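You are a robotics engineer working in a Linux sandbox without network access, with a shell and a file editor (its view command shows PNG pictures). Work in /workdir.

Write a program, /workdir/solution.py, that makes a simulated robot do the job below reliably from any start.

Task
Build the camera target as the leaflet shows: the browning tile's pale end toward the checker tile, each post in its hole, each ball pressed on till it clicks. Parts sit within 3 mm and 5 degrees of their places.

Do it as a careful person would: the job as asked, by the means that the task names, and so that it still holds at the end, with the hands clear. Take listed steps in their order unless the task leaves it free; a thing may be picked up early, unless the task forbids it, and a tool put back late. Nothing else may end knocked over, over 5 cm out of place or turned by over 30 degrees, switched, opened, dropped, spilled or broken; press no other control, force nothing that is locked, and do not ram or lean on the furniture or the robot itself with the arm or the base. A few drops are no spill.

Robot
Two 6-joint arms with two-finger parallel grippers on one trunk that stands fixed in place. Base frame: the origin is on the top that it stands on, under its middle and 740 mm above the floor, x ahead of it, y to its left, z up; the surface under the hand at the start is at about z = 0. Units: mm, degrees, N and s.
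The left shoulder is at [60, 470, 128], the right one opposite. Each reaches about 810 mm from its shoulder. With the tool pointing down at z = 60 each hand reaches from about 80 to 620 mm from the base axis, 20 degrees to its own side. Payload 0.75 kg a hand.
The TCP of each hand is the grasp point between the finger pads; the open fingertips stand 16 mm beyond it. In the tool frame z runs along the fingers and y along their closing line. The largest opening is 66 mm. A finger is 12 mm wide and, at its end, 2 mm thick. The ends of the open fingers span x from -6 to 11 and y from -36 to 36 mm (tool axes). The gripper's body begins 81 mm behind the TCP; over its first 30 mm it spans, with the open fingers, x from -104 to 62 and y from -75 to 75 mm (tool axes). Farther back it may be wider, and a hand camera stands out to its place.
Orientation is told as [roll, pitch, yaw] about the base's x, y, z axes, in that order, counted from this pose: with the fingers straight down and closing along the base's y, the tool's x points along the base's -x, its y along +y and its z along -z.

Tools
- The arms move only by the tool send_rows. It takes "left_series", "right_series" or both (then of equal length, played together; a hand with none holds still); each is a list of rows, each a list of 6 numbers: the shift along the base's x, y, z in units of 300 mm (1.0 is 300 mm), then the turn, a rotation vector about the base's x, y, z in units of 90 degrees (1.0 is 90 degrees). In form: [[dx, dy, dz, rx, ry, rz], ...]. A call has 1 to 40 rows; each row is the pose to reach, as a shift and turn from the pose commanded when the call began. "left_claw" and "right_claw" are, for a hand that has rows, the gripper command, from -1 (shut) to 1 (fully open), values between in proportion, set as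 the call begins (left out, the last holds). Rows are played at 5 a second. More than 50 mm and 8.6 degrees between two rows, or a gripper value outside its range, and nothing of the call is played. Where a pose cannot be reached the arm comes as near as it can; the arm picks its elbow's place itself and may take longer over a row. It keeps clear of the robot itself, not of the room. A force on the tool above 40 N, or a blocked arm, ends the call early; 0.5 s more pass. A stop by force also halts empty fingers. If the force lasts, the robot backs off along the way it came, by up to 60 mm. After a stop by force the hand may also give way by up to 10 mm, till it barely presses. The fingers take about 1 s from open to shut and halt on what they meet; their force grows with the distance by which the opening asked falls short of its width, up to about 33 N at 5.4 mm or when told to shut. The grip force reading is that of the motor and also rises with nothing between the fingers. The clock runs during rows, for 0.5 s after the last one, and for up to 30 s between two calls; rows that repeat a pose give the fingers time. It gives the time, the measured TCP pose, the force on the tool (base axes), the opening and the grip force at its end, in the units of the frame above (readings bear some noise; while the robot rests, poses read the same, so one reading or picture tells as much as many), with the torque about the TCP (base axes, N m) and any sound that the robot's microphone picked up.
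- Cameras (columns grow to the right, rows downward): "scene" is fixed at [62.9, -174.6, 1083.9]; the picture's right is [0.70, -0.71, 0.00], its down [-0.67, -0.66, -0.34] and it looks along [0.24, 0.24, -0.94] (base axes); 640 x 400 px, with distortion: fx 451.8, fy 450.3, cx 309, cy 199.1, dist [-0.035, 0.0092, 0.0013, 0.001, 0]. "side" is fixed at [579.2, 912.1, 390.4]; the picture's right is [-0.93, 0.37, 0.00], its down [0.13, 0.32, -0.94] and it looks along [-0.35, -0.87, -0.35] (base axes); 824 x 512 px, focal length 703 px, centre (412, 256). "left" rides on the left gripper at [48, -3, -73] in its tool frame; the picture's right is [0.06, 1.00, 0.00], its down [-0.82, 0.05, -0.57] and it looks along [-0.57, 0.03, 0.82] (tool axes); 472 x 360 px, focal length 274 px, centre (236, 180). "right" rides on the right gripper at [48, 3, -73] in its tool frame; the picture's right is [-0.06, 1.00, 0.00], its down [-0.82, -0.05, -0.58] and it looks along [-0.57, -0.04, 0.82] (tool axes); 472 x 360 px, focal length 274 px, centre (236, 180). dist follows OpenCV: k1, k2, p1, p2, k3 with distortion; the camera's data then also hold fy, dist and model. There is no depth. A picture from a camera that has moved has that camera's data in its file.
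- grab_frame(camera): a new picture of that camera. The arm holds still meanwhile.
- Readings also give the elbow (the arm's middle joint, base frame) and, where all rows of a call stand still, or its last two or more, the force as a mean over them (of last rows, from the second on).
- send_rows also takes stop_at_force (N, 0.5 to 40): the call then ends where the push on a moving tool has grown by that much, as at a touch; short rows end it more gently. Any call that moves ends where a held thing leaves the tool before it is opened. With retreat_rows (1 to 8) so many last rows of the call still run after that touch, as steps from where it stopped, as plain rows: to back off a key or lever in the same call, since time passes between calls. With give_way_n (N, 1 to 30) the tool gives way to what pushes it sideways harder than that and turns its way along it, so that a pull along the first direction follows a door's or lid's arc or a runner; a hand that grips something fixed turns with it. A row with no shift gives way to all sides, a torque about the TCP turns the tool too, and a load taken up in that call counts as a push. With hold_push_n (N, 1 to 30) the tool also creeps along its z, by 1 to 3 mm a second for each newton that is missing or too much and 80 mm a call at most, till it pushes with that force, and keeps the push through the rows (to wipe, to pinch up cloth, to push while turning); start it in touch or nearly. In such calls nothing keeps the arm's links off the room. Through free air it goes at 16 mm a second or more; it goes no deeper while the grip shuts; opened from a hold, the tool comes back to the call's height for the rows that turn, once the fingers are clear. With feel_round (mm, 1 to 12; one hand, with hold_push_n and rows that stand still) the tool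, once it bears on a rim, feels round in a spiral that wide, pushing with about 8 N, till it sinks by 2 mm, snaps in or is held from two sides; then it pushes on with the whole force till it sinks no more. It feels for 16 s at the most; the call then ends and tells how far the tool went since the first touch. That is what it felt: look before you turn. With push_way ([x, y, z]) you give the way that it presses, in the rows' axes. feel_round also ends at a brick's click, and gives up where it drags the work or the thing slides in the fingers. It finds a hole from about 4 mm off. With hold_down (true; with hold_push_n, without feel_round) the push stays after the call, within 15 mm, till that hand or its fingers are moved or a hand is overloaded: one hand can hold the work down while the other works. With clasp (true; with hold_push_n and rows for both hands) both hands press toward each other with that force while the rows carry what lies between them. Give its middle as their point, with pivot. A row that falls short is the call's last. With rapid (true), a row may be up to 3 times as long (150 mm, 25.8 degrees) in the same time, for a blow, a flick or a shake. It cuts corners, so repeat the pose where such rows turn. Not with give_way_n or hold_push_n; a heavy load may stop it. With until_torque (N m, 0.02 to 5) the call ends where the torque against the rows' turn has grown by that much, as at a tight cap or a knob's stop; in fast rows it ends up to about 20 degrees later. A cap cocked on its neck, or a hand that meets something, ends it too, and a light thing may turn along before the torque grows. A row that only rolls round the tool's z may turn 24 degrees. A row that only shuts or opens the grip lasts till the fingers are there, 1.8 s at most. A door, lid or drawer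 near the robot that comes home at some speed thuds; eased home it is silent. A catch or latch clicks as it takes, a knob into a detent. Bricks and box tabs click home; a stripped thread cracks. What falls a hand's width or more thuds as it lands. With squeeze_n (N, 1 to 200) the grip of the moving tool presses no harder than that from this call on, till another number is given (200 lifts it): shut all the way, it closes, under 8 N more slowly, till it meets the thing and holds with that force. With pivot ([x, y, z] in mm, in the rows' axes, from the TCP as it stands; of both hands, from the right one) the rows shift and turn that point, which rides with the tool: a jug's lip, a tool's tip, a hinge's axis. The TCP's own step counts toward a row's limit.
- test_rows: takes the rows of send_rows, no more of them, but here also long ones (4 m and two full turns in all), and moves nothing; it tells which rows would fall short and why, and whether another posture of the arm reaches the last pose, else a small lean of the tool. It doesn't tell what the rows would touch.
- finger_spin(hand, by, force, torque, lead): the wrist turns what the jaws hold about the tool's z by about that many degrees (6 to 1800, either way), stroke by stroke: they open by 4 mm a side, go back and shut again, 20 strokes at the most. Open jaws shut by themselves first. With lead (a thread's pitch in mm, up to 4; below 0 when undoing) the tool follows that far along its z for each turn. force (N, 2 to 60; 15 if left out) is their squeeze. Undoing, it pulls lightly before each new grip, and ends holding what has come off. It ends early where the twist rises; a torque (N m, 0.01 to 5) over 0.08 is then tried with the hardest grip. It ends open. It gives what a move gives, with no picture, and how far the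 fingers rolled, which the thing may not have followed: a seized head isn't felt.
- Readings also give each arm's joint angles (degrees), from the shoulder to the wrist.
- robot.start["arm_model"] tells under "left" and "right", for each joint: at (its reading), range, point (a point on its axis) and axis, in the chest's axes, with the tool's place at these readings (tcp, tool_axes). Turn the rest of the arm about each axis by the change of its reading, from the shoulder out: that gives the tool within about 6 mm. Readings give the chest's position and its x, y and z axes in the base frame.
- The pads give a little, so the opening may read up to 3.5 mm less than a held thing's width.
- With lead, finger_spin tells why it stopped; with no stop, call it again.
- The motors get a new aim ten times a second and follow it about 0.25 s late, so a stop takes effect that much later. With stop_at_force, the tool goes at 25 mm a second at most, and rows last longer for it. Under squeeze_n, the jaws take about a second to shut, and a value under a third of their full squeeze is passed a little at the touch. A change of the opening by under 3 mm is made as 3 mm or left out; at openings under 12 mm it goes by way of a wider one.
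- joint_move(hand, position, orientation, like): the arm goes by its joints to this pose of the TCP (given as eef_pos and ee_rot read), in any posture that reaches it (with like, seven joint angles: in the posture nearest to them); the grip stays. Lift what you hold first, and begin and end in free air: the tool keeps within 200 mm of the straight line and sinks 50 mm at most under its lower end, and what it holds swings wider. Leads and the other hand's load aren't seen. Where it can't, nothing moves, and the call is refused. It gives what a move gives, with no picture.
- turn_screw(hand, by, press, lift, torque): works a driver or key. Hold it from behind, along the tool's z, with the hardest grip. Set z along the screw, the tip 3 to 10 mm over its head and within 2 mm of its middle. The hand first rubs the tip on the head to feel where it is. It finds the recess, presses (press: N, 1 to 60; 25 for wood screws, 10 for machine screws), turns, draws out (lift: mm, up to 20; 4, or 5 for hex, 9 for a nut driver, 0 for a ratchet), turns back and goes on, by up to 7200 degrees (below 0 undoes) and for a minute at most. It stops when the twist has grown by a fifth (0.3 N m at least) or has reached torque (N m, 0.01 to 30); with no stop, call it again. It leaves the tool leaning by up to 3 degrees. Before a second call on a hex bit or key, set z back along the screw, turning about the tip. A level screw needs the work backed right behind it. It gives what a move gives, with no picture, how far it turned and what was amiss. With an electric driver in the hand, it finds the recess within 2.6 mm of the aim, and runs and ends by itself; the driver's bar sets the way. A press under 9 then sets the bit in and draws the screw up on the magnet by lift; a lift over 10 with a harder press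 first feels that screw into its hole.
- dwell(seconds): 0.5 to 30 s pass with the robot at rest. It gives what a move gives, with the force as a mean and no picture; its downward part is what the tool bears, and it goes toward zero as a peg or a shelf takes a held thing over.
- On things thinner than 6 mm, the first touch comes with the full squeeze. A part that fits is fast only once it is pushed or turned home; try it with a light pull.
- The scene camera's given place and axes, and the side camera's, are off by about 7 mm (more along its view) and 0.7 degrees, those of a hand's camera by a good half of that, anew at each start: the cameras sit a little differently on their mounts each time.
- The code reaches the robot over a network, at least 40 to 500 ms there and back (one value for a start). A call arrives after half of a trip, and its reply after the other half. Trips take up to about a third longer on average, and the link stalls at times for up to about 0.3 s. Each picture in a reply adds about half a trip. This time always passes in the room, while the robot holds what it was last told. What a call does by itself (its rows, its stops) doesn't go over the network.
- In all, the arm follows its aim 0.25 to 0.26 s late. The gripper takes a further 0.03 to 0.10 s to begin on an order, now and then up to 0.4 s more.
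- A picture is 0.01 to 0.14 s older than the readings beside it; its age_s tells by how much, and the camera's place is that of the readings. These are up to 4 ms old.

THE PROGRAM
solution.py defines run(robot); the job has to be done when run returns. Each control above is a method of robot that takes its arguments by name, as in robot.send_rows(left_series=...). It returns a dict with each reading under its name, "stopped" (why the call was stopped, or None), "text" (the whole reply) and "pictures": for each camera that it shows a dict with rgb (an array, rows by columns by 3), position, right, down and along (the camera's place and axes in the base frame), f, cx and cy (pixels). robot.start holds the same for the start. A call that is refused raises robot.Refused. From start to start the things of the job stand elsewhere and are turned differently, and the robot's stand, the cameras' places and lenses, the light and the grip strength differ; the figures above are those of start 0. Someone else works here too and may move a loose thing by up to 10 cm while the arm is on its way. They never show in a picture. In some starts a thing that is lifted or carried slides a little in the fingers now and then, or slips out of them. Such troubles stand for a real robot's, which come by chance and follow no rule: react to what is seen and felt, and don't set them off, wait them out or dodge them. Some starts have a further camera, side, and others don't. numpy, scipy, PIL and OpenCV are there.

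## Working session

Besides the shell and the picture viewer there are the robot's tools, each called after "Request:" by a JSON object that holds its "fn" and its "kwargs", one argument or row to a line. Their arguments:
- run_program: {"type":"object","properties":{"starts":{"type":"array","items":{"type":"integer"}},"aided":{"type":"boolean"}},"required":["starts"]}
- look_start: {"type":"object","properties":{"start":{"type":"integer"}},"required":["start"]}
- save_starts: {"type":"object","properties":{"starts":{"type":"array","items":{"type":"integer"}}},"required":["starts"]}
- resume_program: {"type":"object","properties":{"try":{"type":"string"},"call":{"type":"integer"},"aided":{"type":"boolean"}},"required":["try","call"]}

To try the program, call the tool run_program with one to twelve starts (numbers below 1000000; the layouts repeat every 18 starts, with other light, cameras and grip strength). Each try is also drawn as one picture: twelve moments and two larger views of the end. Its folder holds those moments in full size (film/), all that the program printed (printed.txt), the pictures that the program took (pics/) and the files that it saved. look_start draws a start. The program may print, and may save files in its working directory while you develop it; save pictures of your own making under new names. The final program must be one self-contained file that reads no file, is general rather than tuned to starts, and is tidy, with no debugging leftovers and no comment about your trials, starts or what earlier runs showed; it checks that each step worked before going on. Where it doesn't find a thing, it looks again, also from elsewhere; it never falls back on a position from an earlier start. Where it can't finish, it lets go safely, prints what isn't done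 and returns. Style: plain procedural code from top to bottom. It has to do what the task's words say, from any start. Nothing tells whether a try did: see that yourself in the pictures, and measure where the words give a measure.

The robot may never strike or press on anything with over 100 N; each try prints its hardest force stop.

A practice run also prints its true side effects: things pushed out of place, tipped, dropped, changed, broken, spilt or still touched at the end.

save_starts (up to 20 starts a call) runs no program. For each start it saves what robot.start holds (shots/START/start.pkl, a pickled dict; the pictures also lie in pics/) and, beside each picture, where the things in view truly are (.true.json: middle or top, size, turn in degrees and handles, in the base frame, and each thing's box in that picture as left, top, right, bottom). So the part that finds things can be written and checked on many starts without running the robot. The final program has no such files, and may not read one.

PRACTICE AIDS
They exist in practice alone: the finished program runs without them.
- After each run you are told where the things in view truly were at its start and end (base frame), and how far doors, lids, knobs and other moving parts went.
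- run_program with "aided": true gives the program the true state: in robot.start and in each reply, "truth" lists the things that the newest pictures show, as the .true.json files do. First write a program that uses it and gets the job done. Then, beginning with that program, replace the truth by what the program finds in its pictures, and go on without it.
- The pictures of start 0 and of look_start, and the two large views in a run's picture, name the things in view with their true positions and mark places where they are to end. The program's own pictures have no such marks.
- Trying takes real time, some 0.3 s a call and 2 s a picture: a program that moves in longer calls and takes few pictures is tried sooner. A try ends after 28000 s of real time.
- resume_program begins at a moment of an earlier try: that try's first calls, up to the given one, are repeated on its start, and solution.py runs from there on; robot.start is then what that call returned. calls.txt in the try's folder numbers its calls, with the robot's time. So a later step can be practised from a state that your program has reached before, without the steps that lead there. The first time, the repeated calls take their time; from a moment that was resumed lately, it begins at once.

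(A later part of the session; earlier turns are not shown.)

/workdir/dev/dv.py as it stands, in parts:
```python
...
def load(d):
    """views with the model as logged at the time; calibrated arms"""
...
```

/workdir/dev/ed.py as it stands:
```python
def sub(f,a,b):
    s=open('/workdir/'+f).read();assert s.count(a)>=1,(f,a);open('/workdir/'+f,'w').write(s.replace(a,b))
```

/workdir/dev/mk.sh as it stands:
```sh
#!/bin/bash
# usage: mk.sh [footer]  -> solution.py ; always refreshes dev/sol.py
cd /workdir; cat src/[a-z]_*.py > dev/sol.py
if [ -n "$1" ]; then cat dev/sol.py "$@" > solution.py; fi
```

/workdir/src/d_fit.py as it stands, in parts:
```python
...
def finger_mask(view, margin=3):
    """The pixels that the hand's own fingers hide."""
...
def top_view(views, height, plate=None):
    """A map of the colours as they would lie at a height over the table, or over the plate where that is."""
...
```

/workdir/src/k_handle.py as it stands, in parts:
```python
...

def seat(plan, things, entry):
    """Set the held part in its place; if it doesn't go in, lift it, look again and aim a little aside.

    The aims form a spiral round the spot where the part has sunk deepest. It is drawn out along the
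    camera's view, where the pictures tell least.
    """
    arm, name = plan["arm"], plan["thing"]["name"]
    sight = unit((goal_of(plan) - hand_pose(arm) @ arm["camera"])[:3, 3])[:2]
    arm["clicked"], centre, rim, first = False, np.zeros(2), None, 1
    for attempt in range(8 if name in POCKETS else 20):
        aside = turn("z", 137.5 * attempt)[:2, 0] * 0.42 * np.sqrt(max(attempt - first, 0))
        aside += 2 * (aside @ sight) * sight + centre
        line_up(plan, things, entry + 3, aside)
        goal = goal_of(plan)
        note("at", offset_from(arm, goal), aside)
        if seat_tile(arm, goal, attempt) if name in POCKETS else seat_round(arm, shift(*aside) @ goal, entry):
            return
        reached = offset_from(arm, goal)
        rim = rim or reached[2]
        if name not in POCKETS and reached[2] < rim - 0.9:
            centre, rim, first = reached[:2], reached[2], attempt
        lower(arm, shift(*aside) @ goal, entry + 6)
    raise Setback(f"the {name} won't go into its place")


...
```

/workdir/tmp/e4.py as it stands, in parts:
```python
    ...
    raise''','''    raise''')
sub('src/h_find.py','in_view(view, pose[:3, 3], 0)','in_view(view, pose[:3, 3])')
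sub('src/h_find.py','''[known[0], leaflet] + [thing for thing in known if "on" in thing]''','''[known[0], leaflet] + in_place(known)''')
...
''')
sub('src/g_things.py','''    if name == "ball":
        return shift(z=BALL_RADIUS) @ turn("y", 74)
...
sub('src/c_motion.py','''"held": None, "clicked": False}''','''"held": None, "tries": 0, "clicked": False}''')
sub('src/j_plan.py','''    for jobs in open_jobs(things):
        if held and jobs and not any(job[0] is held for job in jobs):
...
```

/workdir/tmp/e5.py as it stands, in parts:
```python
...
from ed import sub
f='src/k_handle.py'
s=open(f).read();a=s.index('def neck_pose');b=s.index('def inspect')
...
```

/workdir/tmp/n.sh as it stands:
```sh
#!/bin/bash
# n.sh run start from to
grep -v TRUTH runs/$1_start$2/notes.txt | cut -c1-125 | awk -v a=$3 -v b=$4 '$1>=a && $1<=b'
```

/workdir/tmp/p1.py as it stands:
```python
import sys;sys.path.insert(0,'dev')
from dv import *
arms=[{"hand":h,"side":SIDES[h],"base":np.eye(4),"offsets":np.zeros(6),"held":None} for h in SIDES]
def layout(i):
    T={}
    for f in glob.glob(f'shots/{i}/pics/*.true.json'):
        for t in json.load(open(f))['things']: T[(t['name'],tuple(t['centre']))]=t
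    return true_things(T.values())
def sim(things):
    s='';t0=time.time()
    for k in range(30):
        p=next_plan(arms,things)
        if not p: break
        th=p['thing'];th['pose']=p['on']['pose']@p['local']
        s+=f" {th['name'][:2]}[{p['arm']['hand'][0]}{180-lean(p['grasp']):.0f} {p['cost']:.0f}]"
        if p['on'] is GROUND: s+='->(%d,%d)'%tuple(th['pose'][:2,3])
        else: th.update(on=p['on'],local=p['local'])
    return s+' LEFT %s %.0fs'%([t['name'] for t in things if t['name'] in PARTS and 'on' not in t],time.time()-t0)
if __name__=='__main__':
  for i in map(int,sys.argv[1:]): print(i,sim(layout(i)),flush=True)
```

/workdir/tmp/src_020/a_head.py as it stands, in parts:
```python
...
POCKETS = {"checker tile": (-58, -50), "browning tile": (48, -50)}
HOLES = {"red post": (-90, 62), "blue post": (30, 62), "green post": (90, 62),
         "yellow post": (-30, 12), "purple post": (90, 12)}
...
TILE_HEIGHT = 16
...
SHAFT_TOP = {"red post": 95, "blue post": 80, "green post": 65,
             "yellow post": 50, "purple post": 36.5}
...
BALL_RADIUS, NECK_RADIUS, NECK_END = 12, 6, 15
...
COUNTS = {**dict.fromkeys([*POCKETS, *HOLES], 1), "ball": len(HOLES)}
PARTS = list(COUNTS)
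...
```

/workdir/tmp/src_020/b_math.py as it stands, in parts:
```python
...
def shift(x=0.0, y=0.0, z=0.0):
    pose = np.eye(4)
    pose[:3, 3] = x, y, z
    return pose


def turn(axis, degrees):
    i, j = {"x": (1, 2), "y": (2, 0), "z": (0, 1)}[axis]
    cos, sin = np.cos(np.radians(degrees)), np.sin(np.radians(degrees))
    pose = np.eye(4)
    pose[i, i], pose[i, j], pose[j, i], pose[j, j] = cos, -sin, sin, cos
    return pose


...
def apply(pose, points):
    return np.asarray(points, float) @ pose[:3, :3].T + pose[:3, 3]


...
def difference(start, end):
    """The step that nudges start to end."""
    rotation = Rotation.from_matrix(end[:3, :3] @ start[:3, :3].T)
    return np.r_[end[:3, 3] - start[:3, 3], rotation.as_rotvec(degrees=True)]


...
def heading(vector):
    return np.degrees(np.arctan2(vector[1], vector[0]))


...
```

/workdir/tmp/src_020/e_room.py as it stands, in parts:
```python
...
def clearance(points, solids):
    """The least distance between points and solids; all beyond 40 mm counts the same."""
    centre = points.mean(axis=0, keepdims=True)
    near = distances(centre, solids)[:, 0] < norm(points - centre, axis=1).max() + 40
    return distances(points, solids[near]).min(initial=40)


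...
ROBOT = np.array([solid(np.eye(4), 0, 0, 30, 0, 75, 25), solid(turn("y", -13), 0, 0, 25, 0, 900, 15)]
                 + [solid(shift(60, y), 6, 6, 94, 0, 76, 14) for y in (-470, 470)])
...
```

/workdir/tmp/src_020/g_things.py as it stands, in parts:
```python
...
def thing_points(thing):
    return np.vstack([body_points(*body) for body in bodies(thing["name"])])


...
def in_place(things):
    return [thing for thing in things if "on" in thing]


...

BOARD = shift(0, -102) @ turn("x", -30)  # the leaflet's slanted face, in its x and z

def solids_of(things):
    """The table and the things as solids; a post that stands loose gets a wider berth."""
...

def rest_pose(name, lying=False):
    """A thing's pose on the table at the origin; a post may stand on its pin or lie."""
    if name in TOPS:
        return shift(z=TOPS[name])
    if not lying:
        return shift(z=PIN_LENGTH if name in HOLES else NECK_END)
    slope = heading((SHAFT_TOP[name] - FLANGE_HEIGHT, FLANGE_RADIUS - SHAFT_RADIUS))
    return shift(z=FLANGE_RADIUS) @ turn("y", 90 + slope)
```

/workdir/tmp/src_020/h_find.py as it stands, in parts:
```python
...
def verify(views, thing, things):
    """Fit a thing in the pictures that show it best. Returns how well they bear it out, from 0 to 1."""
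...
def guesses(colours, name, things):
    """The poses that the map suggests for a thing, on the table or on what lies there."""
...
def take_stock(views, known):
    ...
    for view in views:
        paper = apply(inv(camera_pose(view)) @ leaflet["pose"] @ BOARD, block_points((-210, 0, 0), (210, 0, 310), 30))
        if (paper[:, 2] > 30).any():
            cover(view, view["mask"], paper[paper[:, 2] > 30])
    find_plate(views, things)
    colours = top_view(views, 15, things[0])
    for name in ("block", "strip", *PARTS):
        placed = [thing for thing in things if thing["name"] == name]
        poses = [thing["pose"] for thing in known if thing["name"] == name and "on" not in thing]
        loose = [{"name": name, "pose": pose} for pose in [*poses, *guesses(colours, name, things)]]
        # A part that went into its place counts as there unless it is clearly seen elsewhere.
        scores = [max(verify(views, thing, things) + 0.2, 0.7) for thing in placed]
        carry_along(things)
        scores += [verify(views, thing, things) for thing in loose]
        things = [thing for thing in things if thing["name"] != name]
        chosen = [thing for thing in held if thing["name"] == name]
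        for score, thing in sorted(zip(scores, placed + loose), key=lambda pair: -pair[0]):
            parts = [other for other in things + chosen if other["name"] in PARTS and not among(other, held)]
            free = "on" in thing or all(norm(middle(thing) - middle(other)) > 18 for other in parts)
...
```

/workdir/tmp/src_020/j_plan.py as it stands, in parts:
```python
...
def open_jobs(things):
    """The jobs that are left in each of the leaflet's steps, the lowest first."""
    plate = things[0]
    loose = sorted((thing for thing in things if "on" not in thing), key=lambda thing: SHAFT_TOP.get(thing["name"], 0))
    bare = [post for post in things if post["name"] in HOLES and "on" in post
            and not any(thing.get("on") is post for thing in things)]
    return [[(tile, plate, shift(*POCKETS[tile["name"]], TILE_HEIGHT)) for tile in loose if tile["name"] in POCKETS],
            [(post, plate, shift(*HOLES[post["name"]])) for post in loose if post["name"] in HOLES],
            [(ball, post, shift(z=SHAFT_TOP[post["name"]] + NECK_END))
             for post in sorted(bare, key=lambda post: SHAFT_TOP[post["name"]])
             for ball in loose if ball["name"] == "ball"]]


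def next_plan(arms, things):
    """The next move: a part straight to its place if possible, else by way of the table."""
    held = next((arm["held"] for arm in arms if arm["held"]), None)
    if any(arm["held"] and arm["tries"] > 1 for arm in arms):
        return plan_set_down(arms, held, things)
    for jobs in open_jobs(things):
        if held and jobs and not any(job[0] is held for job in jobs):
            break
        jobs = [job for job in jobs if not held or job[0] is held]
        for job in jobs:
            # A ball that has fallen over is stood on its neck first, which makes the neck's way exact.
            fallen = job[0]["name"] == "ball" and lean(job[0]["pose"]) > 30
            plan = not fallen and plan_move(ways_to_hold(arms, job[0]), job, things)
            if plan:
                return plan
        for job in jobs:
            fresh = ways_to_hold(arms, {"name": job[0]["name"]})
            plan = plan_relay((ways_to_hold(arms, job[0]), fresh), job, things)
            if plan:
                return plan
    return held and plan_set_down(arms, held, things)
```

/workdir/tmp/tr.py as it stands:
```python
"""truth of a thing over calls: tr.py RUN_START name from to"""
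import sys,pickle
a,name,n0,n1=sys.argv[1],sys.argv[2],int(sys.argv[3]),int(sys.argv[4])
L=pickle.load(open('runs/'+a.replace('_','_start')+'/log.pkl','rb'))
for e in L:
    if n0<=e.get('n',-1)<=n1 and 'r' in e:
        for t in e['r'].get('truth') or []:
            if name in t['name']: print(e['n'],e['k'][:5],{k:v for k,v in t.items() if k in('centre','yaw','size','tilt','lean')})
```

```bash
cd /workdir; tmp/n.sh 020 103 236 360 | grep -v cand | cut -c1-120; tmp/n.sh 020 98 590 616 | grep -v cand | cut -c1-120
```

```text
238    refit red p m0.94 s1.00 [-1.1 -0.1 -0.1 -0.2  0.  -0. ]
238    miss [-1.1 -0.1 -0.1 -0.2  0.  -0. ]
238 PLAN purple post [207.7 401.6  14.7] -> table left 115.0 cost 21.6 438.3
240    refit purpl m0.91 s1.00 [-0.2 -0.3 -3.3 -0.   0.2 -0. ]
242    refit purpl m0.84 s0.89 [ 0.   0.1  1.8 -0.   0.3 -0.2]
244    refit purpl m0.79 s0.92 [ 0.2  0.1  0.9  0.  -0.1  0.1]
248    gap 30.8
250    held purpl m0.95 s0.53 [ 0.1  0.3 -0.2  0.1 -0.  -0.2]
252    held purpl m0.93 s0.53 [-0.  -0.   0.3  0.   0.2 -0.1]
255    lower [ 0.9 -0.5 -1.3]
259    refit purpl m0.91 s0.88 [ 2.1 -1.  -1.9  0.3  0.4  0.3]
259    miss [ 2.1 -1.  -1.9  0.3  0.4  0.3]
259 PLAN purple post [167.1  69.   14.6] -> table left 75.0 cost 18.9 482.4
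261    refit purpl m0.81 s1.00 [-1.4  0.6 -2.8  0.1  0.1  0. ]
263    refit purpl m0.90 s1.00 [ 0.1 -0.5  2.6 -0.4 -0.5 -0.2]
266    refit purpl m0.81 s1.00 [-0.2  0.4  0.5 -0.1 -0.1 -0. ]
270    gap 14.3
272    held purpl m0.70 s0.81 [ 1.7 -0.4  0.3  0.1 -0.2 -0.5]
275    held purpl m0.71 s0.81 [ 0.2  0.  -0.4 -0.   0.7  0.2]
279    lower [ 0.4 -0.4 -0.9]
283    refit purpl m0.79 s1.00 [ 0.1 -0.  -1.9 -0.1  0.   0.4]
283    miss [ 0.1 -0.  -1.9 -0.1  0.   0.4]
283 PLAN purple post [435.1  70.   14.6] -> table left 75.0 cost 23.7 545.5
286    refit purpl m0.98 s1.00 [-0.2  0.4 -3.1  0.4 -0.1  0.3]
288    refit purpl m0.97 s0.95 [ 0.2 -1.9  3.5 -0.6  0.1 -0.2]
291    refit purpl m0.99 s0.86 [ 0.3 -0.   0.3 -0.1  0.  -0. ]
296    gap 30.8
298    held purpl m1.00 s0.50 [ 1.6  0.2 -0.1  0.1  0.7  0.2]
300    held purpl m1.00 s0.50 [-0.   0.   0.1 -0.   0.  -0. ]
302    lower [-0.8  0.7 -1.5]
306    refit purpl m0.98 s0.83 [-1.7 -0.5 -1.7 -0.5  0.1  0.2]
306    miss [-1.7 -0.5 -1.7 -0.5  0.1  0.2]
306 PLAN purple post [433.3  69.5  14.8] -> table left 75.0 cost 24.1 595.7
308    refit purpl m0.97 s1.00 [-0.2  1.8 -3.1  0.7 -0.1  0. ]
310    refit purpl m0.96 s0.91 [ 0.5 -1.9  2.9 -0.2  0.   0. ]
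313    refit purpl m0.97 s0.86 [-0.2  0.4  0.4 -0.2  0.  -0.1]
318    gap 30.8
320    held purpl m1.00 s0.50 [ 1.1 -0.  -0.5  0.2  0.4  0.6]
322    held purpl m1.00 s0.50 [ 0.  -0.   0.   0.   0.1  0.1]
325    lower [-0.4  0.1 -0.5]
329    refit purpl m0.98 s0.81 [-1.  -1.4 -1.3 -0.7  0.1  0.1]
329    miss [-1.  -1.4 -1.3 -0.7  0.1  0.1]
329 PLAN purple post [434.   68.6  15.2] -> plate left 60.0 cost 10.9 638.0
331    refit purpl m0.98 s1.00 [ 0.2  2.4 -2.3  0.7 -0.1 -0.1]
333    refit purpl m0.84 s1.00 [-0.4 -1.2  1.7 -0.9  0.2  0.2]
336    refit purpl m0.91 s1.00 [ 0.3  0.5  0.6 -0.1  0.  -0.1]
339    gap 14.3
341    held purpl m0.90 s0.79 [ 0.5 -1.2  0.1 -0.  -0.5  0. ]
343    refit plate m1.00 s0.15 [-0.7  0.4 -0.4 -0.  -0.   0.1]
345    held purpl m0.83 s0.79 [-0.5 -0.2  0.7  0.1 -1.1 -0.2]
345    refit plate m1.00 s0.03 [-0.1  0.1  0.1  0.  -0.   0.1]
350    held purpl m0.80 s0.79 [ 0.2 -0.  -0.2  0.2  0.5 -0.3]
350    refit plate m1.00 s0.04 [ 1.2 -0.3  0.   0.   0.   0.2]
351    at [ 0.4 -0.2 16.9] [0. 0.]
352    lower [ 1.6  0.1 11.1]
353    lower [ 1.8 -0.1  7.8]
354    lower [ 1.9 -0.4  1.2]
355    press 4 [ 1.8 -0.8 -0. ]
359    refit purpl m0.83 s0.85 [ 0.9  0.2  0.2 -0.3  0.1  0. ]
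359    miss [ 0.9  0.2  0.2 -0.3  0.1  0. ]
360 PLAN ball [148.5 -99.9  14.5] -> purple post right 0.0 cost 1.1 695.9
593    leaflet 0.5841912102052461
593 STOCK lacking [] placed 11
593 PLAN ball [ 281.7 -261.9   23. ] -> red post right 65.0 cost 20.9 959.2
595    refit ball m1.00 s1.00 [-1.4 -0.3 -3.7 -0.   0.  -0. ]
595    neck 1.37 195
597    refit ball m0.90 s1.00 [ 1.5  0.4  4.1 -0.  -0.   0. ]
600    refit ball m0.73 s1.00 [-0.7  0.4 -0.3  0.   0.   0. ]
604    gap 21.4
606    held ball m0.59 s0.56 [ 0.9 -0.8 -1.9  0.  -0.   0. ]
608    refit plate m1.00 s0.19 [-0.2 -0.3  0.1 -0.  -0.   0. ]
610    held ball m0.48 s0.56 [-0.3 -0.   0.   0.   0.   0. ]
610    refit plate m0.00 s0.00 [ 0.   0.  -0.1  0.   0.   0. ]
610    refit red p m0.00 s0.00 [0. 0. 0. 0. 0. 0.]
614    held ball m0.44 s0.56 [-0.1 -0.   0.1 -0.  -0.  -0. ]
614 SETBACK the ball has slid in the fingers
```

```bash
cd /workdir; python - <<'EOF'
import sys;sys.path.insert(0,'dev')
from ed import sub
sub('src/g_things.py','''def rest_pose(name, lying=False):''','''def keep_above_table(things):
    """Raise the loose parts that the pictures have put a little too low."""
    for thing in things:
        if thing["name"] in PARTS and "on" not in thing:
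            thing["pose"] = shift(z=-apply(thing["pose"], thing_points(thing))[:, 2].min(initial=0)) @ thing["pose"]


def rest_pose(name, lying=False):''')
sub('src/j_plan.py','''    held = next((arm["held"] for arm in arms if arm["held"]), None)
''','''    keep_above_table(things)
    held = next((arm["held"] for arm in arms if arm["held"]), None)
''')
EOF
dev/mk.sh; cat dev/tru.py; python tmp/d10.py 019_93:231 019_93:322; cat tmp/d11.py
```

```text
def true_thing(t):
    n=t['name'];P=shift(*t['centre'])@turn('z',t['yaw'])
    n={'marker ball':'ball','target plate':'plate','post block':'block','peg strip':'strip'}.get(n,n)
    if n in HOLES:
        if t['tilt']: P=P@turn('z',-90)@turn('y',t['tilt'])
        P=P@shift(z=14-t['size'][2]/2)
    elif n in TILE_HALF: P=P@shift(z=8)
    elif n=='ball': P=shift(*t['centre'])@shift(z=1)
    elif n=='leaflet': P[2,3]=0
    else: P[2,3]={'plate':PLATE_HEIGHT,'block':20,'strip':8}[n]
    return {'name':n,'pose':P}
def true_things(T):
    return sorted([true_thing(t) for t in T],key=lambda t:t['name']!='plate')
    red post [409. 270.  15.] 95 0.96 [0.96, 0.95, 0.59, 0.77]
    blue post [513. 275.  11.] 0 1.00 [0.98, 0.98, 1.0, 1.0]
    blue post [508. 277.  16.] 93 0.74 [0.56, 0.36, 0.32, 0.93]
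    blue post [534. 141.  12.] 1 0.57 [0.54, 0.58, 0.41, 0.56]
    green post [442. 332.  12.] 0 0.99 [0.87, 0.99, 0.99, 0.97]
    green post [440. 330.  20.] 96 0.60 [0.28, 0.27, 0.24, 0.7]
    yellow post [203. -24.  13.] 0 0.98 [0.97, 0.97, 0.94, 0.98]
    purple post [534. 141.  12.] 0 0.99 [0.99, 0.98, 0.97, 0.98]
    ball [165.  51.  14.] 0 0.89 [0.75, 0.75, 0.89, 0.9]
    ball [ 365. -374.   15.] 0 0.77 [0.78, 0.71, 0.75, 0.77]
    ball [ 363. -236.   15.] 0 0.77 [0.75, 0.79, 0.71]
    ball [ 299. -494.   15.] 0 0.77 [0.72, 0.79, 0.66, 0.74]
    ball [506.  23.  13.] 0 0.73 [0.67, 0.75, 0.72, 0.67]
019_93:231 lacking ['browning tile']
  plan  purple post->plate[l30 4 o40] yellow post->plate[l15 2 o40] green post->plate[l30 6 o40] 2s
    red post [409. 269.  14.] 95 0.98 [0.98, 0.98, 0.94, 0.94]
    red post [421. 164.  10.] 89 0.57 [0.58, 0.56, 0.35, 0.57]
    blue post [513. 275.  11.] 0 1.00 [0.98, 0.99, 1.0, 1.0]
    blue post [509. 277.  16.] 92 0.75 [0.53, 0.3, 0.31, 0.96]
    green post [442. 332.  13.] 0 0.99 [0.88, 0.99, 0.98]
    yellow post [491. -48.  15.] 102 0.81 [0.81, 0.81, 0.76, 0.79]
    yellow post [294. -50.  34.] 1 0.59 [0.63, 0.55, 0.53, 0.4]
    ball [165.  50.  14.] 0 0.86 [0.68, 0.83, 0.82, 0.89]
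    ball [ 365. -377.   14.] 0 0.83 [0.74, 0.78, 0.8, 0.86]
    ball [ 362. -237.   12.] 0 0.79 [0.8, 0.75, 0.78, 0.68]
    ball [506.  23.  13.] 0 0.75 [0.69, 0.71, 0.74, 0.76]
    ball [ 298. -493.   14.] 0 0.75 [0.68, 0.76, 0.69, 0.74]
019_93:322 lacking ['browning tile']
  plan  green post->plate[l30 6 o40] blue post->plate[l15 4 o40] red post->plate[l60 8 o40] 3s
import sys;sys.path.insert(0,'dev');sys.path.insert(0,'tmp')
from d10 import *
ims=[]
for a,pt in (('019_93:231',(296,-40,38)),('019_91:1265',(573,72,13)),('019_76:866',(-31,606,15)),('019_74:1190',(247,-7,14)),('019_74:1190',(245,270,14)),('019_76:924',(373,681,14))):
    d,n=a.split(':');n=int(n);L,arms,V=load('runs/'+d.replace('_','_start'));st=next(e for e in L if e['k']=='stock' and e['n']>=n)
    views=[dict(v,held=None) for v in V if v['n']<=st['n']][-20:]
    for v in views: v['mask']=finger_mask(v)
    m=np.nan_to_num(top_view(views,15,dict(name='plate',pose=st['things'][0]['pose'])))
    c=((np.array(pt[:2])-MAP_CORNER)/MAP_STEP).astype(int);m=np.pad(m,((40,40),(40,40),(0,0)))[c[1]:c[1]+80,c[0]:c[0]+80]
    ims.append(cv2.resize(np.uint8((m*190).clip(0,255)),(240,240),interpolation=cv2.INTER_CUBIC))
    vs=[v for v in sorted(views,key=lambda v:norm(camera_pose(v)[:3,3]-pt)) if in_view(v,pt)][:5]
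    for k in range(5):
        if k>=len(vs): ims.append(np.zeros((240,240,3),np.uint8));continue
        v=vs[k];p=project(v,apply(inv(camera_pose(v)),pt));g=np.linspace(-60,60,240);x,y=np.meshgrid(g+p[0],g+p[1])
        ims.append(np.uint8(cv2.remap(v['rgb'],np.float32(x),np.float32(y),cv2.INTER_CUBIC).clip(0,255)))
show('tmp/a.png',ims,6)
```

```bash
cd /workdir; python tmp/tr.py 019_93 browning 100 231 | tail -2; cat > tmp/d12.py <<'EOF'
import sys;sys.path.insert(0,'dev');sys.path.insert(0,'tmp')
from d10 import *
for a in sys.argv[2:]:
    d,n=a.split(':');n=int(n);L,arms,V=load('runs/'+d.replace('_','_start'));st=next(e for e in L if e['k']=='stock' and e['n']>=n)
    views=[dict(v,held=None) for v in V if v['n']<=st['n']][-20:]
    for v in views: v['mask']=finger_mask(v)
    plate=dict(name='plate',pose=st['things'][0]['pose']);col=top_view(views,15,plate)
    def note(k,*x):
        if k=='verify': print('   ',[(round(float(f['match']),2),round(f['seen'],2),difference(P,f['pose']).round().tolist()) for f in x[1]])
    sol.note=note
    for P in guesses(col,sys.argv[1]+' tile',[plate]):
        t=dict(name=sys.argv[1]+' tile',pose=P);print(P[:3,3],heading(P[:2,0]).round());print('  ',verify(views,t,[plate]))
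EOF
python tmp/d12.py browning 019_93:231
```

```text
230 grab_ {'centre': [303.0, -42.0, 32.0], 'size': [96.0, 36.0, 16.0], 'yaw': -91.0, 'tilt': 2}
231 send_ {'centre': [303.0, -42.0, 32.0], 'size': [96.0, 36.0, 16.0], 'yaw': -91.0, 'tilt': 2}
[ 590. -260.   16.] 80.0
    [(0.55, 1.0, [-5.0, -1.0, 7.0, -0.0, -3.0, -2.0]), (0.26, 0.64, [-0.0, -2.0, -0.0, -0.0, -0.0, 1.0]), (0.24, 0.96, [2.0, -4.0, 3.0, 0.0, -1.0, 1.0]), (0.39, 1.0, [9.0, -3.0, 0.0, -1.0, 2.0, -3.0])]
   0.525
[ 555. -425.   16.] -88.0
    [(0.4, 1.0, [-2.0, 2.0, 1.0, 0.0, 0.0, -1.0]), (0.34, 1.0, [-1.0, 1.0, -1.0, -0.0, -0.0, -1.0]), (0.34, 1.0, [-1.0, 0.0, 1.0, -1.0, 0.0, -1.0]), (0.6, 1.0, [-0.0, 4.0, 3.0, 1.0, -2.0, -0.0])]
   0.55
[287.5 -47.5  38. ] 4.0
    [(0.19, 1.0, [0.0, 1.0, -2.0, 0.0, 1.0, -4.0]), (0.28, 1.0, [0.0, 1.0, 1.0, -0.0, 0.0, -5.0]), (0.25, 1.0, [2.0, -2.0, -2.0, 1.0, 1.0, -5.0]), (0.33, 1.0, [3.0, 2.0, 0.0, -0.0, 0.0, -3.0])]
   0.41666666666666663
```

```bash
cd /workdir; python - <<'EOF'
import sys;sys.path.insert(0,'dev')
from ed import sub
sub('src/g_things.py','''BOARD = shift(0, -102)''','''def seats(name, things):
    """The places for a part, the lowest first, each as what is to bear the part and its pose there."""
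    if name in POCKETS:
        return [(things[0], shift(*POCKETS[name], TILE_HEIGHT))]
    if name in HOLES:
        return [(things[0], shift(*HOLES[name]))]
    posts = [post for post in in_place(things) if post["name"] in HOLES and name == "ball"]
    return [(post, shift(z=SHAFT_TOP[post["name"]] + NECK_END))
            for post in sorted(posts, key=lambda post: SHAFT_TOP[post["name"]])
            if not any(thing.get("on") is post for thing in things)]


BOARD = shift(0, -102)''')
sub('src/j_plan.py','''    plate = things[0]
    loose = sorted((thing for thing in things if "on" not in thing), key=lambda thing: SHAFT_TOP.get(thing["name"], 0))
    bare = [post for post in things if post["name"] in HOLES and "on" in post
            and not any(thing.get("on") is post for thing in things)]
    return [[(tile, plate, shift(*POCKETS[tile["name"]], TILE_HEIGHT)) for tile in loose if tile["name"] in POCKETS],
            [(post, plate, shift(*HOLES[post["name"]])) for post in loose if post["name"] in HOLES],
            [(ball, post, shift(z=SHAFT_TOP[post["name"]] + NECK_END))
             for post in sorted(bare, key=lambda post: SHAFT_TOP[post["name"]])
             for ball in loose if ball["name"] == "ball"]]
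''','''    return [[(thing, *spot) for name in step for spot in seats(name, things)
             for thing in things if thing["name"] == name and "on" not in thing]
            for step in (POCKETS, sorted(HOLES, key=SHAFT_TOP.get), ["ball"])]
''')
sub('src/h_find.py','''        poses = [thing["pose"] for thing in known if thing["name"] == name and "on" not in thing]
''','''        poses = [thing["pose"] for thing in known if thing["name"] == name and "on" not in thing]
        poses += [support["pose"] @ local for support, local in seats(name, things)]
''')
sub('src/k_handle.py','''        seat(plan, things, entry)
        thing.update''','''        try:
            seat(plan, things, entry)
        except Setback:
            if not (name == "ball" and arm["clicked"]):
                raise
        thing.update''')
EOF
dev/mk.sh; python tmp/d10.py 019_93:231 019_93:322 | grep -E "brown|lack|plan"; grep -E "DROP|STOCK" runs/019_start91/notes.txt | tail -12 | cut -c1-120
```

```text
    browning tile [295. -40.  39.] 3 0.98 [0.98, 0.98, 0.94, 0.97]
019_93:231 lacking []
  plan  browning tile->plate[r0 1 o60] purple post->plate[l30 4 o40] yellow post->plate[l15 2 o40] 2s
    browning tile [295. -40.  38.] 3 1.00 [1.0, 0.97, 0.99, 0.97]
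019_93:322 lacking []
  plan  browning tile->plate[r0 1 o60] green post->plate[l30 6 o40] blue post->plate[l15 4 o40] 4s
803 STOCK lacking [] placed 11
845 STOCK lacking [] placed 11
887 STOCK lacking [] placed 11
929 STOCK lacking [] placed 11
971 STOCK lacking [] placed 11
1013 STOCK lacking [] placed 11
1055 STOCK lacking [] placed 11
1097 STOCK lacking [] placed 11
1139 STOCK lacking [] placed 11
1181 STOCK lacking [] placed 11
1223 STOCK lacking [] placed 11
1265 STOCK lacking [] placed 11
```

```bash
cd /workdir; python tmp/d10.py 019_91:1265 019_76:866 019_76:924 019_74:1190 019_93:1515; python tmp/d10.py 020_98:323 020_98:593 020_104:484 020_101:485 | grep -E "ball|lack"
```

```text
    ball [315. 205. 132.] 0 0.93 [0.89, 0.97]
    ball [573.  72.  13.] 0 0.69 [0.69, 0.69, 0.65]
019_91:1265 lacking []
  plan  ball->red post[l0 1 o48] none 0s
    ball [-31. 606.  19.] 0 0.62 [0.75]
    ball [-33. 624.  11.] 0 0.62 [0.74]
    ball [420.  70.  37.] 0 0.59 [0.68]
    ball [508. 673.  12.] 0 0.58 [0.5, 0.27, 0.43, 0.66]
019_76:866 lacking []
  plan  ball->red post[l15 4 o48] none 1s
    ball [421.  70.  35.] 0 0.85 [0.88, 0.83]
    ball [373. 681.  11.] 0 0.61 [0.56, 0.67, 0.27]
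    ball [-44. 624.  11.] 0 0.60 [0.71]
    ball [-40. 608.  18.] 0 0.60 [0.7]
019_76:924 lacking []
  plan  ball->red post[l0 6 o48] none 1s
    green post [238. 291.  14.] 97 0.91 [0.93, 0.89, 0.86, 0.53]
    ball [247.  -7.  14.] 0 0.66 [0.47, 0.7, 0.44, 0.62]
    ball [405. 633.  14.] 0 0.57 [0.57, 0.49, 0.56, 0.4]
019_74:1190 lacking []
  plan  none 7s
    yellow post [490. -49.  16.] 102 0.80 [0.77, 0.74, 0.7, 0.83]
    ball [399. 138.  15.] 0 0.73 [0.7, 0.76, 0.52, 0.55]
    ball [377. 678.  13.] 0 0.56 [0.56, 0.29, 0.56]
019_93:1515 lacking []
  plan  none 3s
    ball [ 283. -261.   20.] 0 1.00 [1.0, 1.0, 0.99, 0.11]
    ball [ 177. -399.   14.] 0 0.83 [0.81, 0.84, 0.73]
    ball [ 369. -363.   13.] 0 0.79 [0.76, 0.82, 0.69]
    ball [ 367. -291.   16.] 0 0.79 [0.75, 0.83]
    ball [ 208. -309.   14.] 0 0.76 [0.69, 0.7, 0.81, 0.68]
    ball [410.   9.  73.] 0 0.59 [0.21, 0.06, 0.69, 0.08]
020_98:323 lacking ['yellow post']
    ball [ 282. -262.   23.] 0 1.00 [1.0, 1.0, 0.9]
020_98:593 lacking []
  plan  ball->table[r0 9 o48] ball->red post[l0 2 o48] none 10s
    ball [ 258. -297.   21.] 0 0.87 [0.84, 0.34, 0.9]
    ball [ 219. -447.   16.] 0 0.85 [0.86, 0.83, 0.75]
    ball [389.  31.  14.] 0 0.85 [0.68, 0.74, 0.93, 0.77]
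    ball [  99. -207.   12.] 0 0.83 [0.71, 0.96]
    ball [ 149. -367.   14.] 0 0.83 [0.86, 0.79]
    ball [454. 265.  15.] 0 0.60 [0.7, 0.23, 0.22, 0.43]
    ball [489. 579.  15.] 0 0.57 [0.64, 0.21, 0.06, 0.38]
    ball [144. 577.  15.] 0 0.57 [0.64, 0.16, 0.09]
    ball [109. 342.  15.] 0 0.56 [0.61, 0.33, 0.2]
020_104:484 lacking ['red post']
  plan  ball->purple post[r15 4 o48] ball->yellow post[l0 3 o48] ball->green post[r15 5 o48] 3s
    ball [254.  92.  15.] 0 0.73 [0.76, 0.7, 0.66, 0.69]
    ball [715. 761.  16.] 0 0.66 [0.57, 0.47, 0.75, 0.49]
    ball [690. 763.  12.] 0 0.61 [0.49, 0.55, 0.68, 0.42]
    ball [515. 769.  11.] 0 0.60 [0.59, 0.18, 0.46, 0.61]
020_101:485 lacking []
  plan  ball->red post[l0 2 o48] none 0s
```

```bash
cd /workdir; dev/mk.sh dev/log.py dev/x6.py; cat > tmp/p3.py <<'EOF'
"""planner on made-up layouts: p3.py first count"""
import sys;sys.path.insert(0,'dev');sys.path.insert(0,'tmp')
from p1 import *
LAY=[layout(i) for i in range(18)]
def gap(t,others): return clearance(apply(t['pose'],thing_points(t)),np.vstack([solids_of(others)[1:],ROBOT]))
def made_up(seed):
    r=np.random.default_rng(seed);base=LAY[r.integers(18)]
    things=[dict(t) for t in base if t['name'] not in PARTS]
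    things[0]['pose']=things[0]['pose']@turn('z',90*r.integers(4)*(r.random()<.4))
    if gap(things[0],things[1:])<0: things[0]=dict(base[0])
    for name in PARTS:
        for k in range(COUNTS[name]):
            pool=[t for l in LAY for t in l if t['name']==name and t['pose'][2,3]<19]
            for _ in range(500):
                P=pool[r.integers(len(pool))]['pose'];t=dict(name=name,pose=shift(*P[:2,3]+r.normal(0,30,2))@turn('z',r.uniform(0,360))@shift(*-P[:2,3])@P)
                if gap(t,things)>MIN: break
            things.append(t)
    return things
MIN=14
if __name__=='__main__':
    if len(sys.argv)==1:
        for i,l in enumerate(LAY): print(i,sorted((round(gap(t,[o for o in l if o is not t and not(o['name'] in('strip','block') and t['pose'][2,3]>19)])),t['name'][:3]) for t in l if t['name'] in PARTS)[:5])
    else:
        for s in range(int(sys.argv[1]),int(sys.argv[1])+int(sys.argv[2])): print(s,sim(made_up(s)),flush=True)
EOF
python tmp/p3.py
```

```text
0 [(14, 'red'), (20, 'bal'), (27, 'bal'), (27, 'bro'), (36, 'bal')]
1 [(15, 'pur'), (16, 'bal'), (23, 'gre'), (30, 'bal'), (37, 'bal')]
2 [(19, 'red'), (24, 'blu'), (26, 'che'), (38, 'bal'), (39, 'bal')]
3 [(18, 'che'), (19, 'red'), (35, 'bal'), (36, 'gre'), (37, 'bal')]
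4 [(20, 'bal'), (27, 'bal'), (29, 'gre'), (30, 'bro'), (31, 'che')]
5 [(12, 'red'), (15, 'bal'), (16, 'bal'), (23, 'bro'), (24, 'che')]
6 [(1, 'red'), (23, 'blu'), (28, 'che'), (32, 'bal'), (32, 'bal')]
7 [(10, 'bro'), (12, 'bal'), (20, 'che'), (26, 'yel'), (30, 'bal')]
8 [(9, 'blu'), (19, 'bal'), (24, 'bal'), (24, 'bro'), (39, 'yel')]
9 [(21, 'bal'), (30, 'red'), (31, 'che'), (40, 'bal'), (40, 'bal')]
10 [(22, 'bal'), (26, 'bro'), (29, 'bal'), (33, 'gre'), (36, 'pur')]
11 [(22, 'bal'), (30, 'bal'), (33, 'yel'), (34, 'pur'), (35, 'gre')]
12 [(20, 'bal'), (22, 'bro'), (35, 'blu'), (37, 'che'), (38, 'pur')]
13 [(15, 'pur'), (20, 'che'), (27, 'bal'), (27, 'bal'), (30, 'bro')]
14 [(9, 'che'), (10, 'bal'), (14, 'gre'), (29, 'bal'), (30, 'pur')]
15 [(12, 'che'), (31, 'pur'), (36, 'bal'), (39, 'gre'), (40, 'bal')]
16 [(17, 'yel'), (27, 'bal'), (27, 'bro'), (31, 'gre'), (32, 'pur')]
17 [(19, 'bal'), (24, 'bal'), (24, 'bro'), (26, 'bal'), (29, 'red')]
```

```bash
cd /workdir; cp dev/sol.py tmp/sol_at_p3.py; nohup python tmp/p3.py 0 80 > tmp/p3.txt 2>&1 &
sleep 2
```

```text
(no output)
```

Request:
{"fn": "run_program", "kwargs": {
  "starts": [98,104,97,106,107,103],
  "aided": true
}}

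```text
start 98: the program ran to its end; ended at 756 s after 470 calls; force stops 0; side effects: none; picture: runs/021_start98/film.png
truly, at the start (base frame, mm): target plate middle [333.0, -7.0, 13.0], turned 5.0 degrees; checker tile middle [411.0, -182.0, 8.0], turned 12.0 degrees; browning tile middle [445.0, -407.0, 8.0], turned -74.0 degrees; red post middle [495.0, 296.0, 13.0], turned -16.0 degrees; blue post middle [338.0, 178.0, 51.0], turned 18.0 degrees; green post middle [248.0, 287.0, 44.0], turned 178.0 degrees; yellow post middle [277.0, 129.0, 36.0], turned 22.0 degrees; purple post middle [373.0, 526.0, 29.0], turned -86.0 degrees; marker ball middle [379.0, -290.0, 14.0], turned 120.0 degrees; marker ball middle [292.0, -261.0, 22.0], turned 6.0 degrees; marker ball middle [220.0, -310.0, 14.0], turned 156.0 degrees; marker ball middle [377.0, -362.0, 14.0], turned 114.0 degrees; marker ball middle [188.0, -397.0, 14.0], turned -24.0 degrees; peg strip middle [300.0, -250.0, 7.0], turned -90.0 degrees; post block middle [350.0, 330.0, 10.0], turned -90.0 degrees; leaflet middle [627.0, -173.0, 133.0], turned -90.0 degrees
truly, at the end (base frame, mm): target plate middle [333.0, -7.0, 13.0], turned 5.0 degrees; checker tile middle [280.0, -61.0, 30.0], turned 5.0 degrees; browning tile middle [385.0, -53.0, 30.0], turned 5.0 degrees; red post middle [238.0, 47.0, 67.0], turned 130.0 degrees; blue post middle [358.0, 57.0, 59.0], turned 16.0 degrees; green post middle [417.0, 63.0, 52.0], turned 170.0 degrees; yellow post middle [302.0, 3.0, 44.0], turned 10.0 degrees; purple post middle [422.0, 13.0, 37.0], turned -136.0 degrees; marker ball middle [422.0, 13.0, 72.0], turned -11.0 degrees; marker ball middle [302.0, 3.0,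 86.0], turned 31.0 degrees; marker ball middle [417.0, 63.0, 101.0], turned -94.0 degrees; marker ball middle [358.0, 57.0, 116.0], turned 0.0 degrees; marker ball middle [238.0, 47.0, 131.0], turned -124.0 degrees; post block middle [350.0, 330.0, 10.0], turned -90.0 degrees; peg strip middle [300.0, -250.0, 7.0], turned -90.0 degrees
The camera target is built.
cpu 124

start 104: the program ran to its end; ended at 1042 s after 663 calls; force stops 0; side effects: none; picture: runs/021_start104/film.png
truly, at the start (base frame, mm): target plate middle [196.0, 12.0, 13.0], turned 4.0 degrees; checker tile middle [389.0, -105.0, 8.0], turned 149.0 degrees; browning tile middle [368.0, -256.0, 8.0], turned -127.0 degrees; red post middle [432.0, 359.0, 13.0], turned -168.0 degrees; blue post middle [165.0, 196.0, 51.0], turned 7.0 degrees; green post middle [362.0, 297.0, 44.0], turned -156.0 degrees; yellow post middle [446.0, 176.0, 36.0], turned 12.0 degrees; purple post middle [422.0, 98.0, 29.0], turned -148.0 degrees; marker ball middle [219.0, -446.0, 14.0], turned -72.0 degrees; marker ball middle [390.0, 33.0, 14.0], turned 118.0 degrees; marker ball middle [258.0, -297.0, 22.0], turned -104.0 degrees; marker ball middle [101.0, -209.0, 14.0], turned -28.0 degrees; marker ball middle [150.0, -365.0, 14.0], turned -88.0 degrees; post block middle [300.0, 280.0, 10.0], turned -90.0 degrees; leaflet middle [559.0, -158.0, 133.0], turned -86.0 degrees; peg strip middle [235.0, -268.0, 7.0], turned -82.0 degrees
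truly, at the end (base frame, mm): target plate middle [196.0, 12.0, 13.0], turned 4.0 degrees; checker tile middle [142.0, -42.0, 30.0], turned 4.0 degrees; browning tile middle [248.0, -34.0, 30.0], turned 4.0 degrees; red post middle [102.0, 68.0, 67.0], turned -26.0 degrees; blue post middle [222.0, 76.0, 59.0], turned 10.0 degrees; green post middle [281.0, 80.0, 52.0], turned 162.0 degrees; yellow post middle [165.0, 22.0, 44.0], turned -31.0 degrees; purple post middle [285.0, 31.0, 37.0], turned -175.0 degrees; marker ball middle [165.0, 22.0, 86.0], turned -128.0 degrees; marker ball middle [222.0, 76.0, 116.0], turned -147.0 degrees; marker ball middle [102.0, 68.0, 131.0], turned 96.0 degrees; marker ball middle [285.0, 31.0, 72.0], turned -40.0 degrees; marker ball middle [281.0, 80.0, 101.0], turned 136.0 degrees; post block middle [300.0, 280.0, 10.0], turned -90.0 degrees; peg strip middle [235.0, -268.0, 7.0], turned -82.0 degrees
Setback: the browning tile isn't where it was
  at 99
The camera target is built.
cpu 233

start 97: the program ran to its end; ended at 804 s after 513 calls; force stops 0; side effects: none; picture: runs/021_start97/film.png
truly, at the start (base frame, mm): target plate middle [384.0, 88.0, 13.0], turned -85.0 degrees; checker tile middle [453.0, -116.0, 8.0], turned 68.0 degrees; browning tile middle [452.0, -201.0, 8.0], turned 1.0 degrees; red post middle [296.0, 577.0, 13.0], turned -66.0 degrees; blue post middle [132.0, 239.0, 51.0], turned 155.0 degrees; green post middle [446.0, 406.0, 44.0], turned 132.0 degrees; yellow post middle [276.0, 359.0, 36.0], turned 117.0 degrees; purple post middle [267.0, 290.0, 29.0], turned 58.0 degrees; marker ball middle [486.0, -348.0, 14.0], turned -165.0 degrees; marker ball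 middle [340.0, -360.0, 14.0], turned -2.0 degrees; marker ball middle [236.0, -168.0, 14.0], turned 60.0 degrees; marker ball middle [226.0, -100.0, 14.0], turned 90.0 degrees; marker ball middle [104.0, -311.0, 14.0], turned 132.0 degrees; peg strip middle [300.0, -200.0, 7.0], turned -90.0 degrees; post block middle [350.0, 380.0, 10.0], turned -90.0 degrees; leaflet middle [624.0, -184.0, 133.0], turned -90.0 degrees
truly, at the end (base frame, mm): target plate middle [384.0, 88.0, 13.0], turned -85.0 degrees; checker tile middle [329.0, 142.0, 30.0], turned 95.0 degrees; browning tile middle [338.0, 36.0, 30.0], turned -85.0 degrees; red post middle [438.0, 183.0, 67.0], turned -33.0 degrees; blue post middle [448.0, 63.0, 59.0], turned -177.0 degrees; green post middle [453.0, 4.0, 52.0], turned 107.0 degrees; yellow post middle [393.0, 119.0, 44.0], turned 121.0 degrees; purple post middle [404.0, 0.0, 37.0], turned -71.0 degrees; marker ball middle [448.0, 63.0, 116.0], turned -85.0 degrees; marker ball middle [438.0, 183.0, 131.0], turned 138.0 degrees; marker ball middle [393.0, 119.0, 86.0], turned 95.0 degrees; marker ball middle [404.0, 0.0, 72.0], turned 65.0 degrees; marker ball middle [453.0, 4.0, 101.0], turned -88.0 degrees; post block middle [350.0, 380.0, 10.0], turned -90.0 degrees; peg strip middle [300.0, -200.0, 7.0], turned -90.0 degrees
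The camera target is built.
cpu 147

start 106: the program ran to its end; ended at 893 s after 504 calls; force stops 0; side effects: none; picture: runs/021_start106/film.png
truly, at the start (base frame, mm): target plate middle [235.0, -16.0, 13.0], turned -88.0 degrees; checker tile middle [80.0, -161.0, 8.0], turned -98.0 degrees; browning tile middle [351.0, -369.0, 8.0], turned 100.0 degrees; red post middle [334.0, 471.0, 13.0], turned -93.0 degrees; blue post middle [194.0, 287.0, 51.0], turned 113.0 degrees; green post middle [409.0, -14.0, 44.0], turned 165.0 degrees; yellow post middle [187.0, 390.0, 36.0], turned -31.0 degrees; purple post middle [508.0, 194.0, 13.0], turned -67.0 degrees; marker ball middle [221.0, -469.0, 14.0], turned -87.0 degrees; marker ball middle [378.0, -153.0, 14.0], turned 53.0 degrees; marker ball middle [358.0, -278.0, 14.0], turned 90.0 degrees; marker ball middle [397.0, -215.0, 14.0], turned -56.0 degrees; marker ball middle [102.0, -280.0, 14.0], turned 168.0 degrees; post block middle [370.0, 269.0, 10.0], turned -65.0 degrees; leaflet middle [562.0, -191.0, 133.0], turned -92.0 degrees; peg strip middle [250.0, -300.0, 7.0], turned -90.0 degrees
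truly, at the end (base frame, mm): target plate middle [235.0, -16.0, 13.0], turned -88.0 degrees; checker tile middle [184.0, 40.0, 30.0], turned -88.0 degrees; browning tile middle [187.0, -66.0, 30.0], turned -88.0 degrees; red post middle [294.0, 76.0, 67.0], turned -88.0 degrees; blue post middle [298.0, -44.0, 59.0], turned 111.0 degrees; green post middle [300.0, -104.0, 52.0], turned -177.0 degrees; yellow post middle [246.0, 15.0, 44.0], turned -74.0 degrees; purple post middle [250.0, -105.0, 37.0], turned -103.0 degrees; marker ball middle [294.0, 76.0, 131.0], turned -160.0 degrees; marker ball middle [300.0, -104.0, 101.0], turned 56.0 degrees; marker ball middle [246.0, 15.0, 86.0], turned 138.0 degrees; marker ball middle [298.0, -44.0, 116.0], turned -53.0 degrees; marker ball middle [250.0, -105.0, 72.0], turned 142.0 degrees; peg strip middle [250.0, -300.0, 7.0], turned -90.0 degrees; post block middle [370.0, 269.0, 10.0], turned -65.0 degrees
The camera target is built.
cpu 139

start 107: the program ran to its end; ended at 1092 s after 686 calls; force stops 0; side effects: none; picture: runs/021_start107/film.png
truly, at the start (base frame, mm): target plate middle [376.0, -34.0, 13.0], turned -95.0 degrees; checker tile middle [346.0, -498.0, 8.0], turned -129.0 degrees; browning tile middle [422.0, -280.0, 8.0], turned -85.0 degrees; red post middle [197.0, 56.0, 13.0], turned -143.0 degrees; blue post middle [563.0, 172.0, 51.0], turned -60.0 degrees; green post middle [137.0, 169.0, 44.0], turned -2.0 degrees; yellow post middle [591.0, 53.0, 36.0], turned 170.0 degrees; purple post middle [468.0, 267.0, 29.0], turned 107.0 degrees; marker ball middle [240.0, -34.0, 14.0], turned 132.0 degrees; marker ball middle [171.0, -373.0, 14.0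], turned -101.0 degrees; marker ball middle [456.0, -198.0, 14.0], turned -94.0 degrees; marker ball middle [191.0, -71.0, 14.0], turned 144.0 degrees; marker ball middle [228.0, -217.0, 14.0], turned 144.0 degrees; peg strip middle [300.0, -300.0, 7.0], turned -90.0 degrees; post block middle [350.0, 280.0, 10.0], turned -90.0 degrees; leaflet middle [608.0, -293.0, 133.0], turned -95.0 degrees
truly, at the end (base frame, mm): target plate middle [376.0, -34.0, 13.0], turned -95.0 degrees; checker tile middle [331.0, 28.0, 30.0], turned -95.0 degrees; browning tile middle [322.0, -78.0, 30.0], turned -95.0 degrees; red post middle [446.0, 50.0, 67.0], turned -73.0 degrees; blue post middle [436.0, -69.0, 59.0], turned -97.0 degrees; green post middle [430.0, -129.0, 52.0], turned 19.0 degrees; yellow post middle [390.0, -5.0, 44.0], turned 158.0 degrees; purple post middle [381.0, -125.0, 37.0], turned 147.0 degrees; marker ball middle [436.0, -69.0, 116.0], turned 112.0 degrees; marker ball middle [381.0, -125.0, 72.0], turned 179.0 degrees; marker ball middle [446.0, 50.0, 131.0], turned -115.0 degrees; marker ball middle [430.0, -129.0, 101.0], turned 111.0 degrees; marker ball middle [390.0, -5.0, 86.0], turned 19.0 degrees; peg strip middle [300.0, -300.0, 7.0], turned -90.0 degrees; post block middle [350.0, 280.0, 10.0], turned -90.0 degrees; leaflet middle [608.0, -293.0, 133.0], turned -95.0 degrees
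Setback: the ball won't go into its place
  at 445
The camera target is built.
cpu 170

start 103: the program ran to its end; ended at 1342 s after 851 calls; force stops 0; side effects: none; picture: runs/021_start103/film.png
truly, at the start (base frame, mm): target plate middle [311.0, -6.0, 13.0], turned -88.0 degrees; checker tile middle [169.0, -191.0, 8.0], turned -60.0 degrees; browning tile middle [234.0, -517.0, 8.0], turned -133.0 degrees; red post middle [474.0, 62.0, 13.0], turned -42.0 degrees; blue post middle [442.0, 270.0, 51.0], turned 130.0 degrees; green post middle [265.0, 484.0, 44.0], turned 108.0 degrees; yellow post middle [124.0, 244.0, 36.0], turned 76.0 degrees; purple post middle [196.0, 401.0, 13.0], turned -72.0 degrees; marker ball middle [153.0, -98.0, 14.0], turned -34.0 degrees; marker ball middle [328.0, -172.0, 14.0], turned 126.0 degrees; marker ball middle [162.0, -302.0, 14.0], turned 153.0 degrees; marker ball middle [323.0, -269.0, 14.0], turned -38.0 degrees; marker ball middle [375.0, -196.0, 14.0], turned -28.0 degrees; leaflet middle [556.0, -267.0, 133.0], turned -93.0 degrees; peg strip middle [250.0, -300.0, 7.0], turned -90.0 degrees; post block middle [297.0, 294.0, 10.0], turned -86.0 degrees
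truly, at the end (base frame, mm): target plate middle [311.0, -6.0, 13.0], turned -88.0 degrees; checker tile middle [258.0, 49.0, 30.0], turned -88.0 degrees; browning tile middle [263.0, -56.0, 30.0], turned -88.0 degrees; red post middle [369.0, 86.0, 67.0], turned -43.0 degrees; blue post middle [374.0, -34.0, 59.0], turned 108.0 degrees; green post middle [376.0, -94.0, 52.0], turned 151.0 degrees; yellow post middle [322.0, 24.0, 44.0], turned 93.0 degrees; purple post middle [326.0, -95.0, 37.0], turned 32.0 degrees; marker ball middle [322.0, 24.0, 86.0], turned -2.0 degrees; marker ball middle [369.0, 86.0, 131.0], turned 7.0 degrees; marker ball middle [326.0, -95.0, 72.0], turned 140.0 degrees; marker ball middle [376.0, -94.0, 101.0], turned -22.0 degrees; marker ball middle [374.0, -34.0, 116.0], turned -25.0 degrees; post block middle [297.0, 294.0, 10.0], turned -86.0 degrees; peg strip middle [250.0, -300.0, 7.0], turned -90.0 degrees; leaflet middle [556.0, -267.0, 133.0], turned -93.0 degrees
Setback: the ball isn't where it was
  at 410
Setback: the ball won't go into its place
  at 594
The camera target is built.
cpu 200
```

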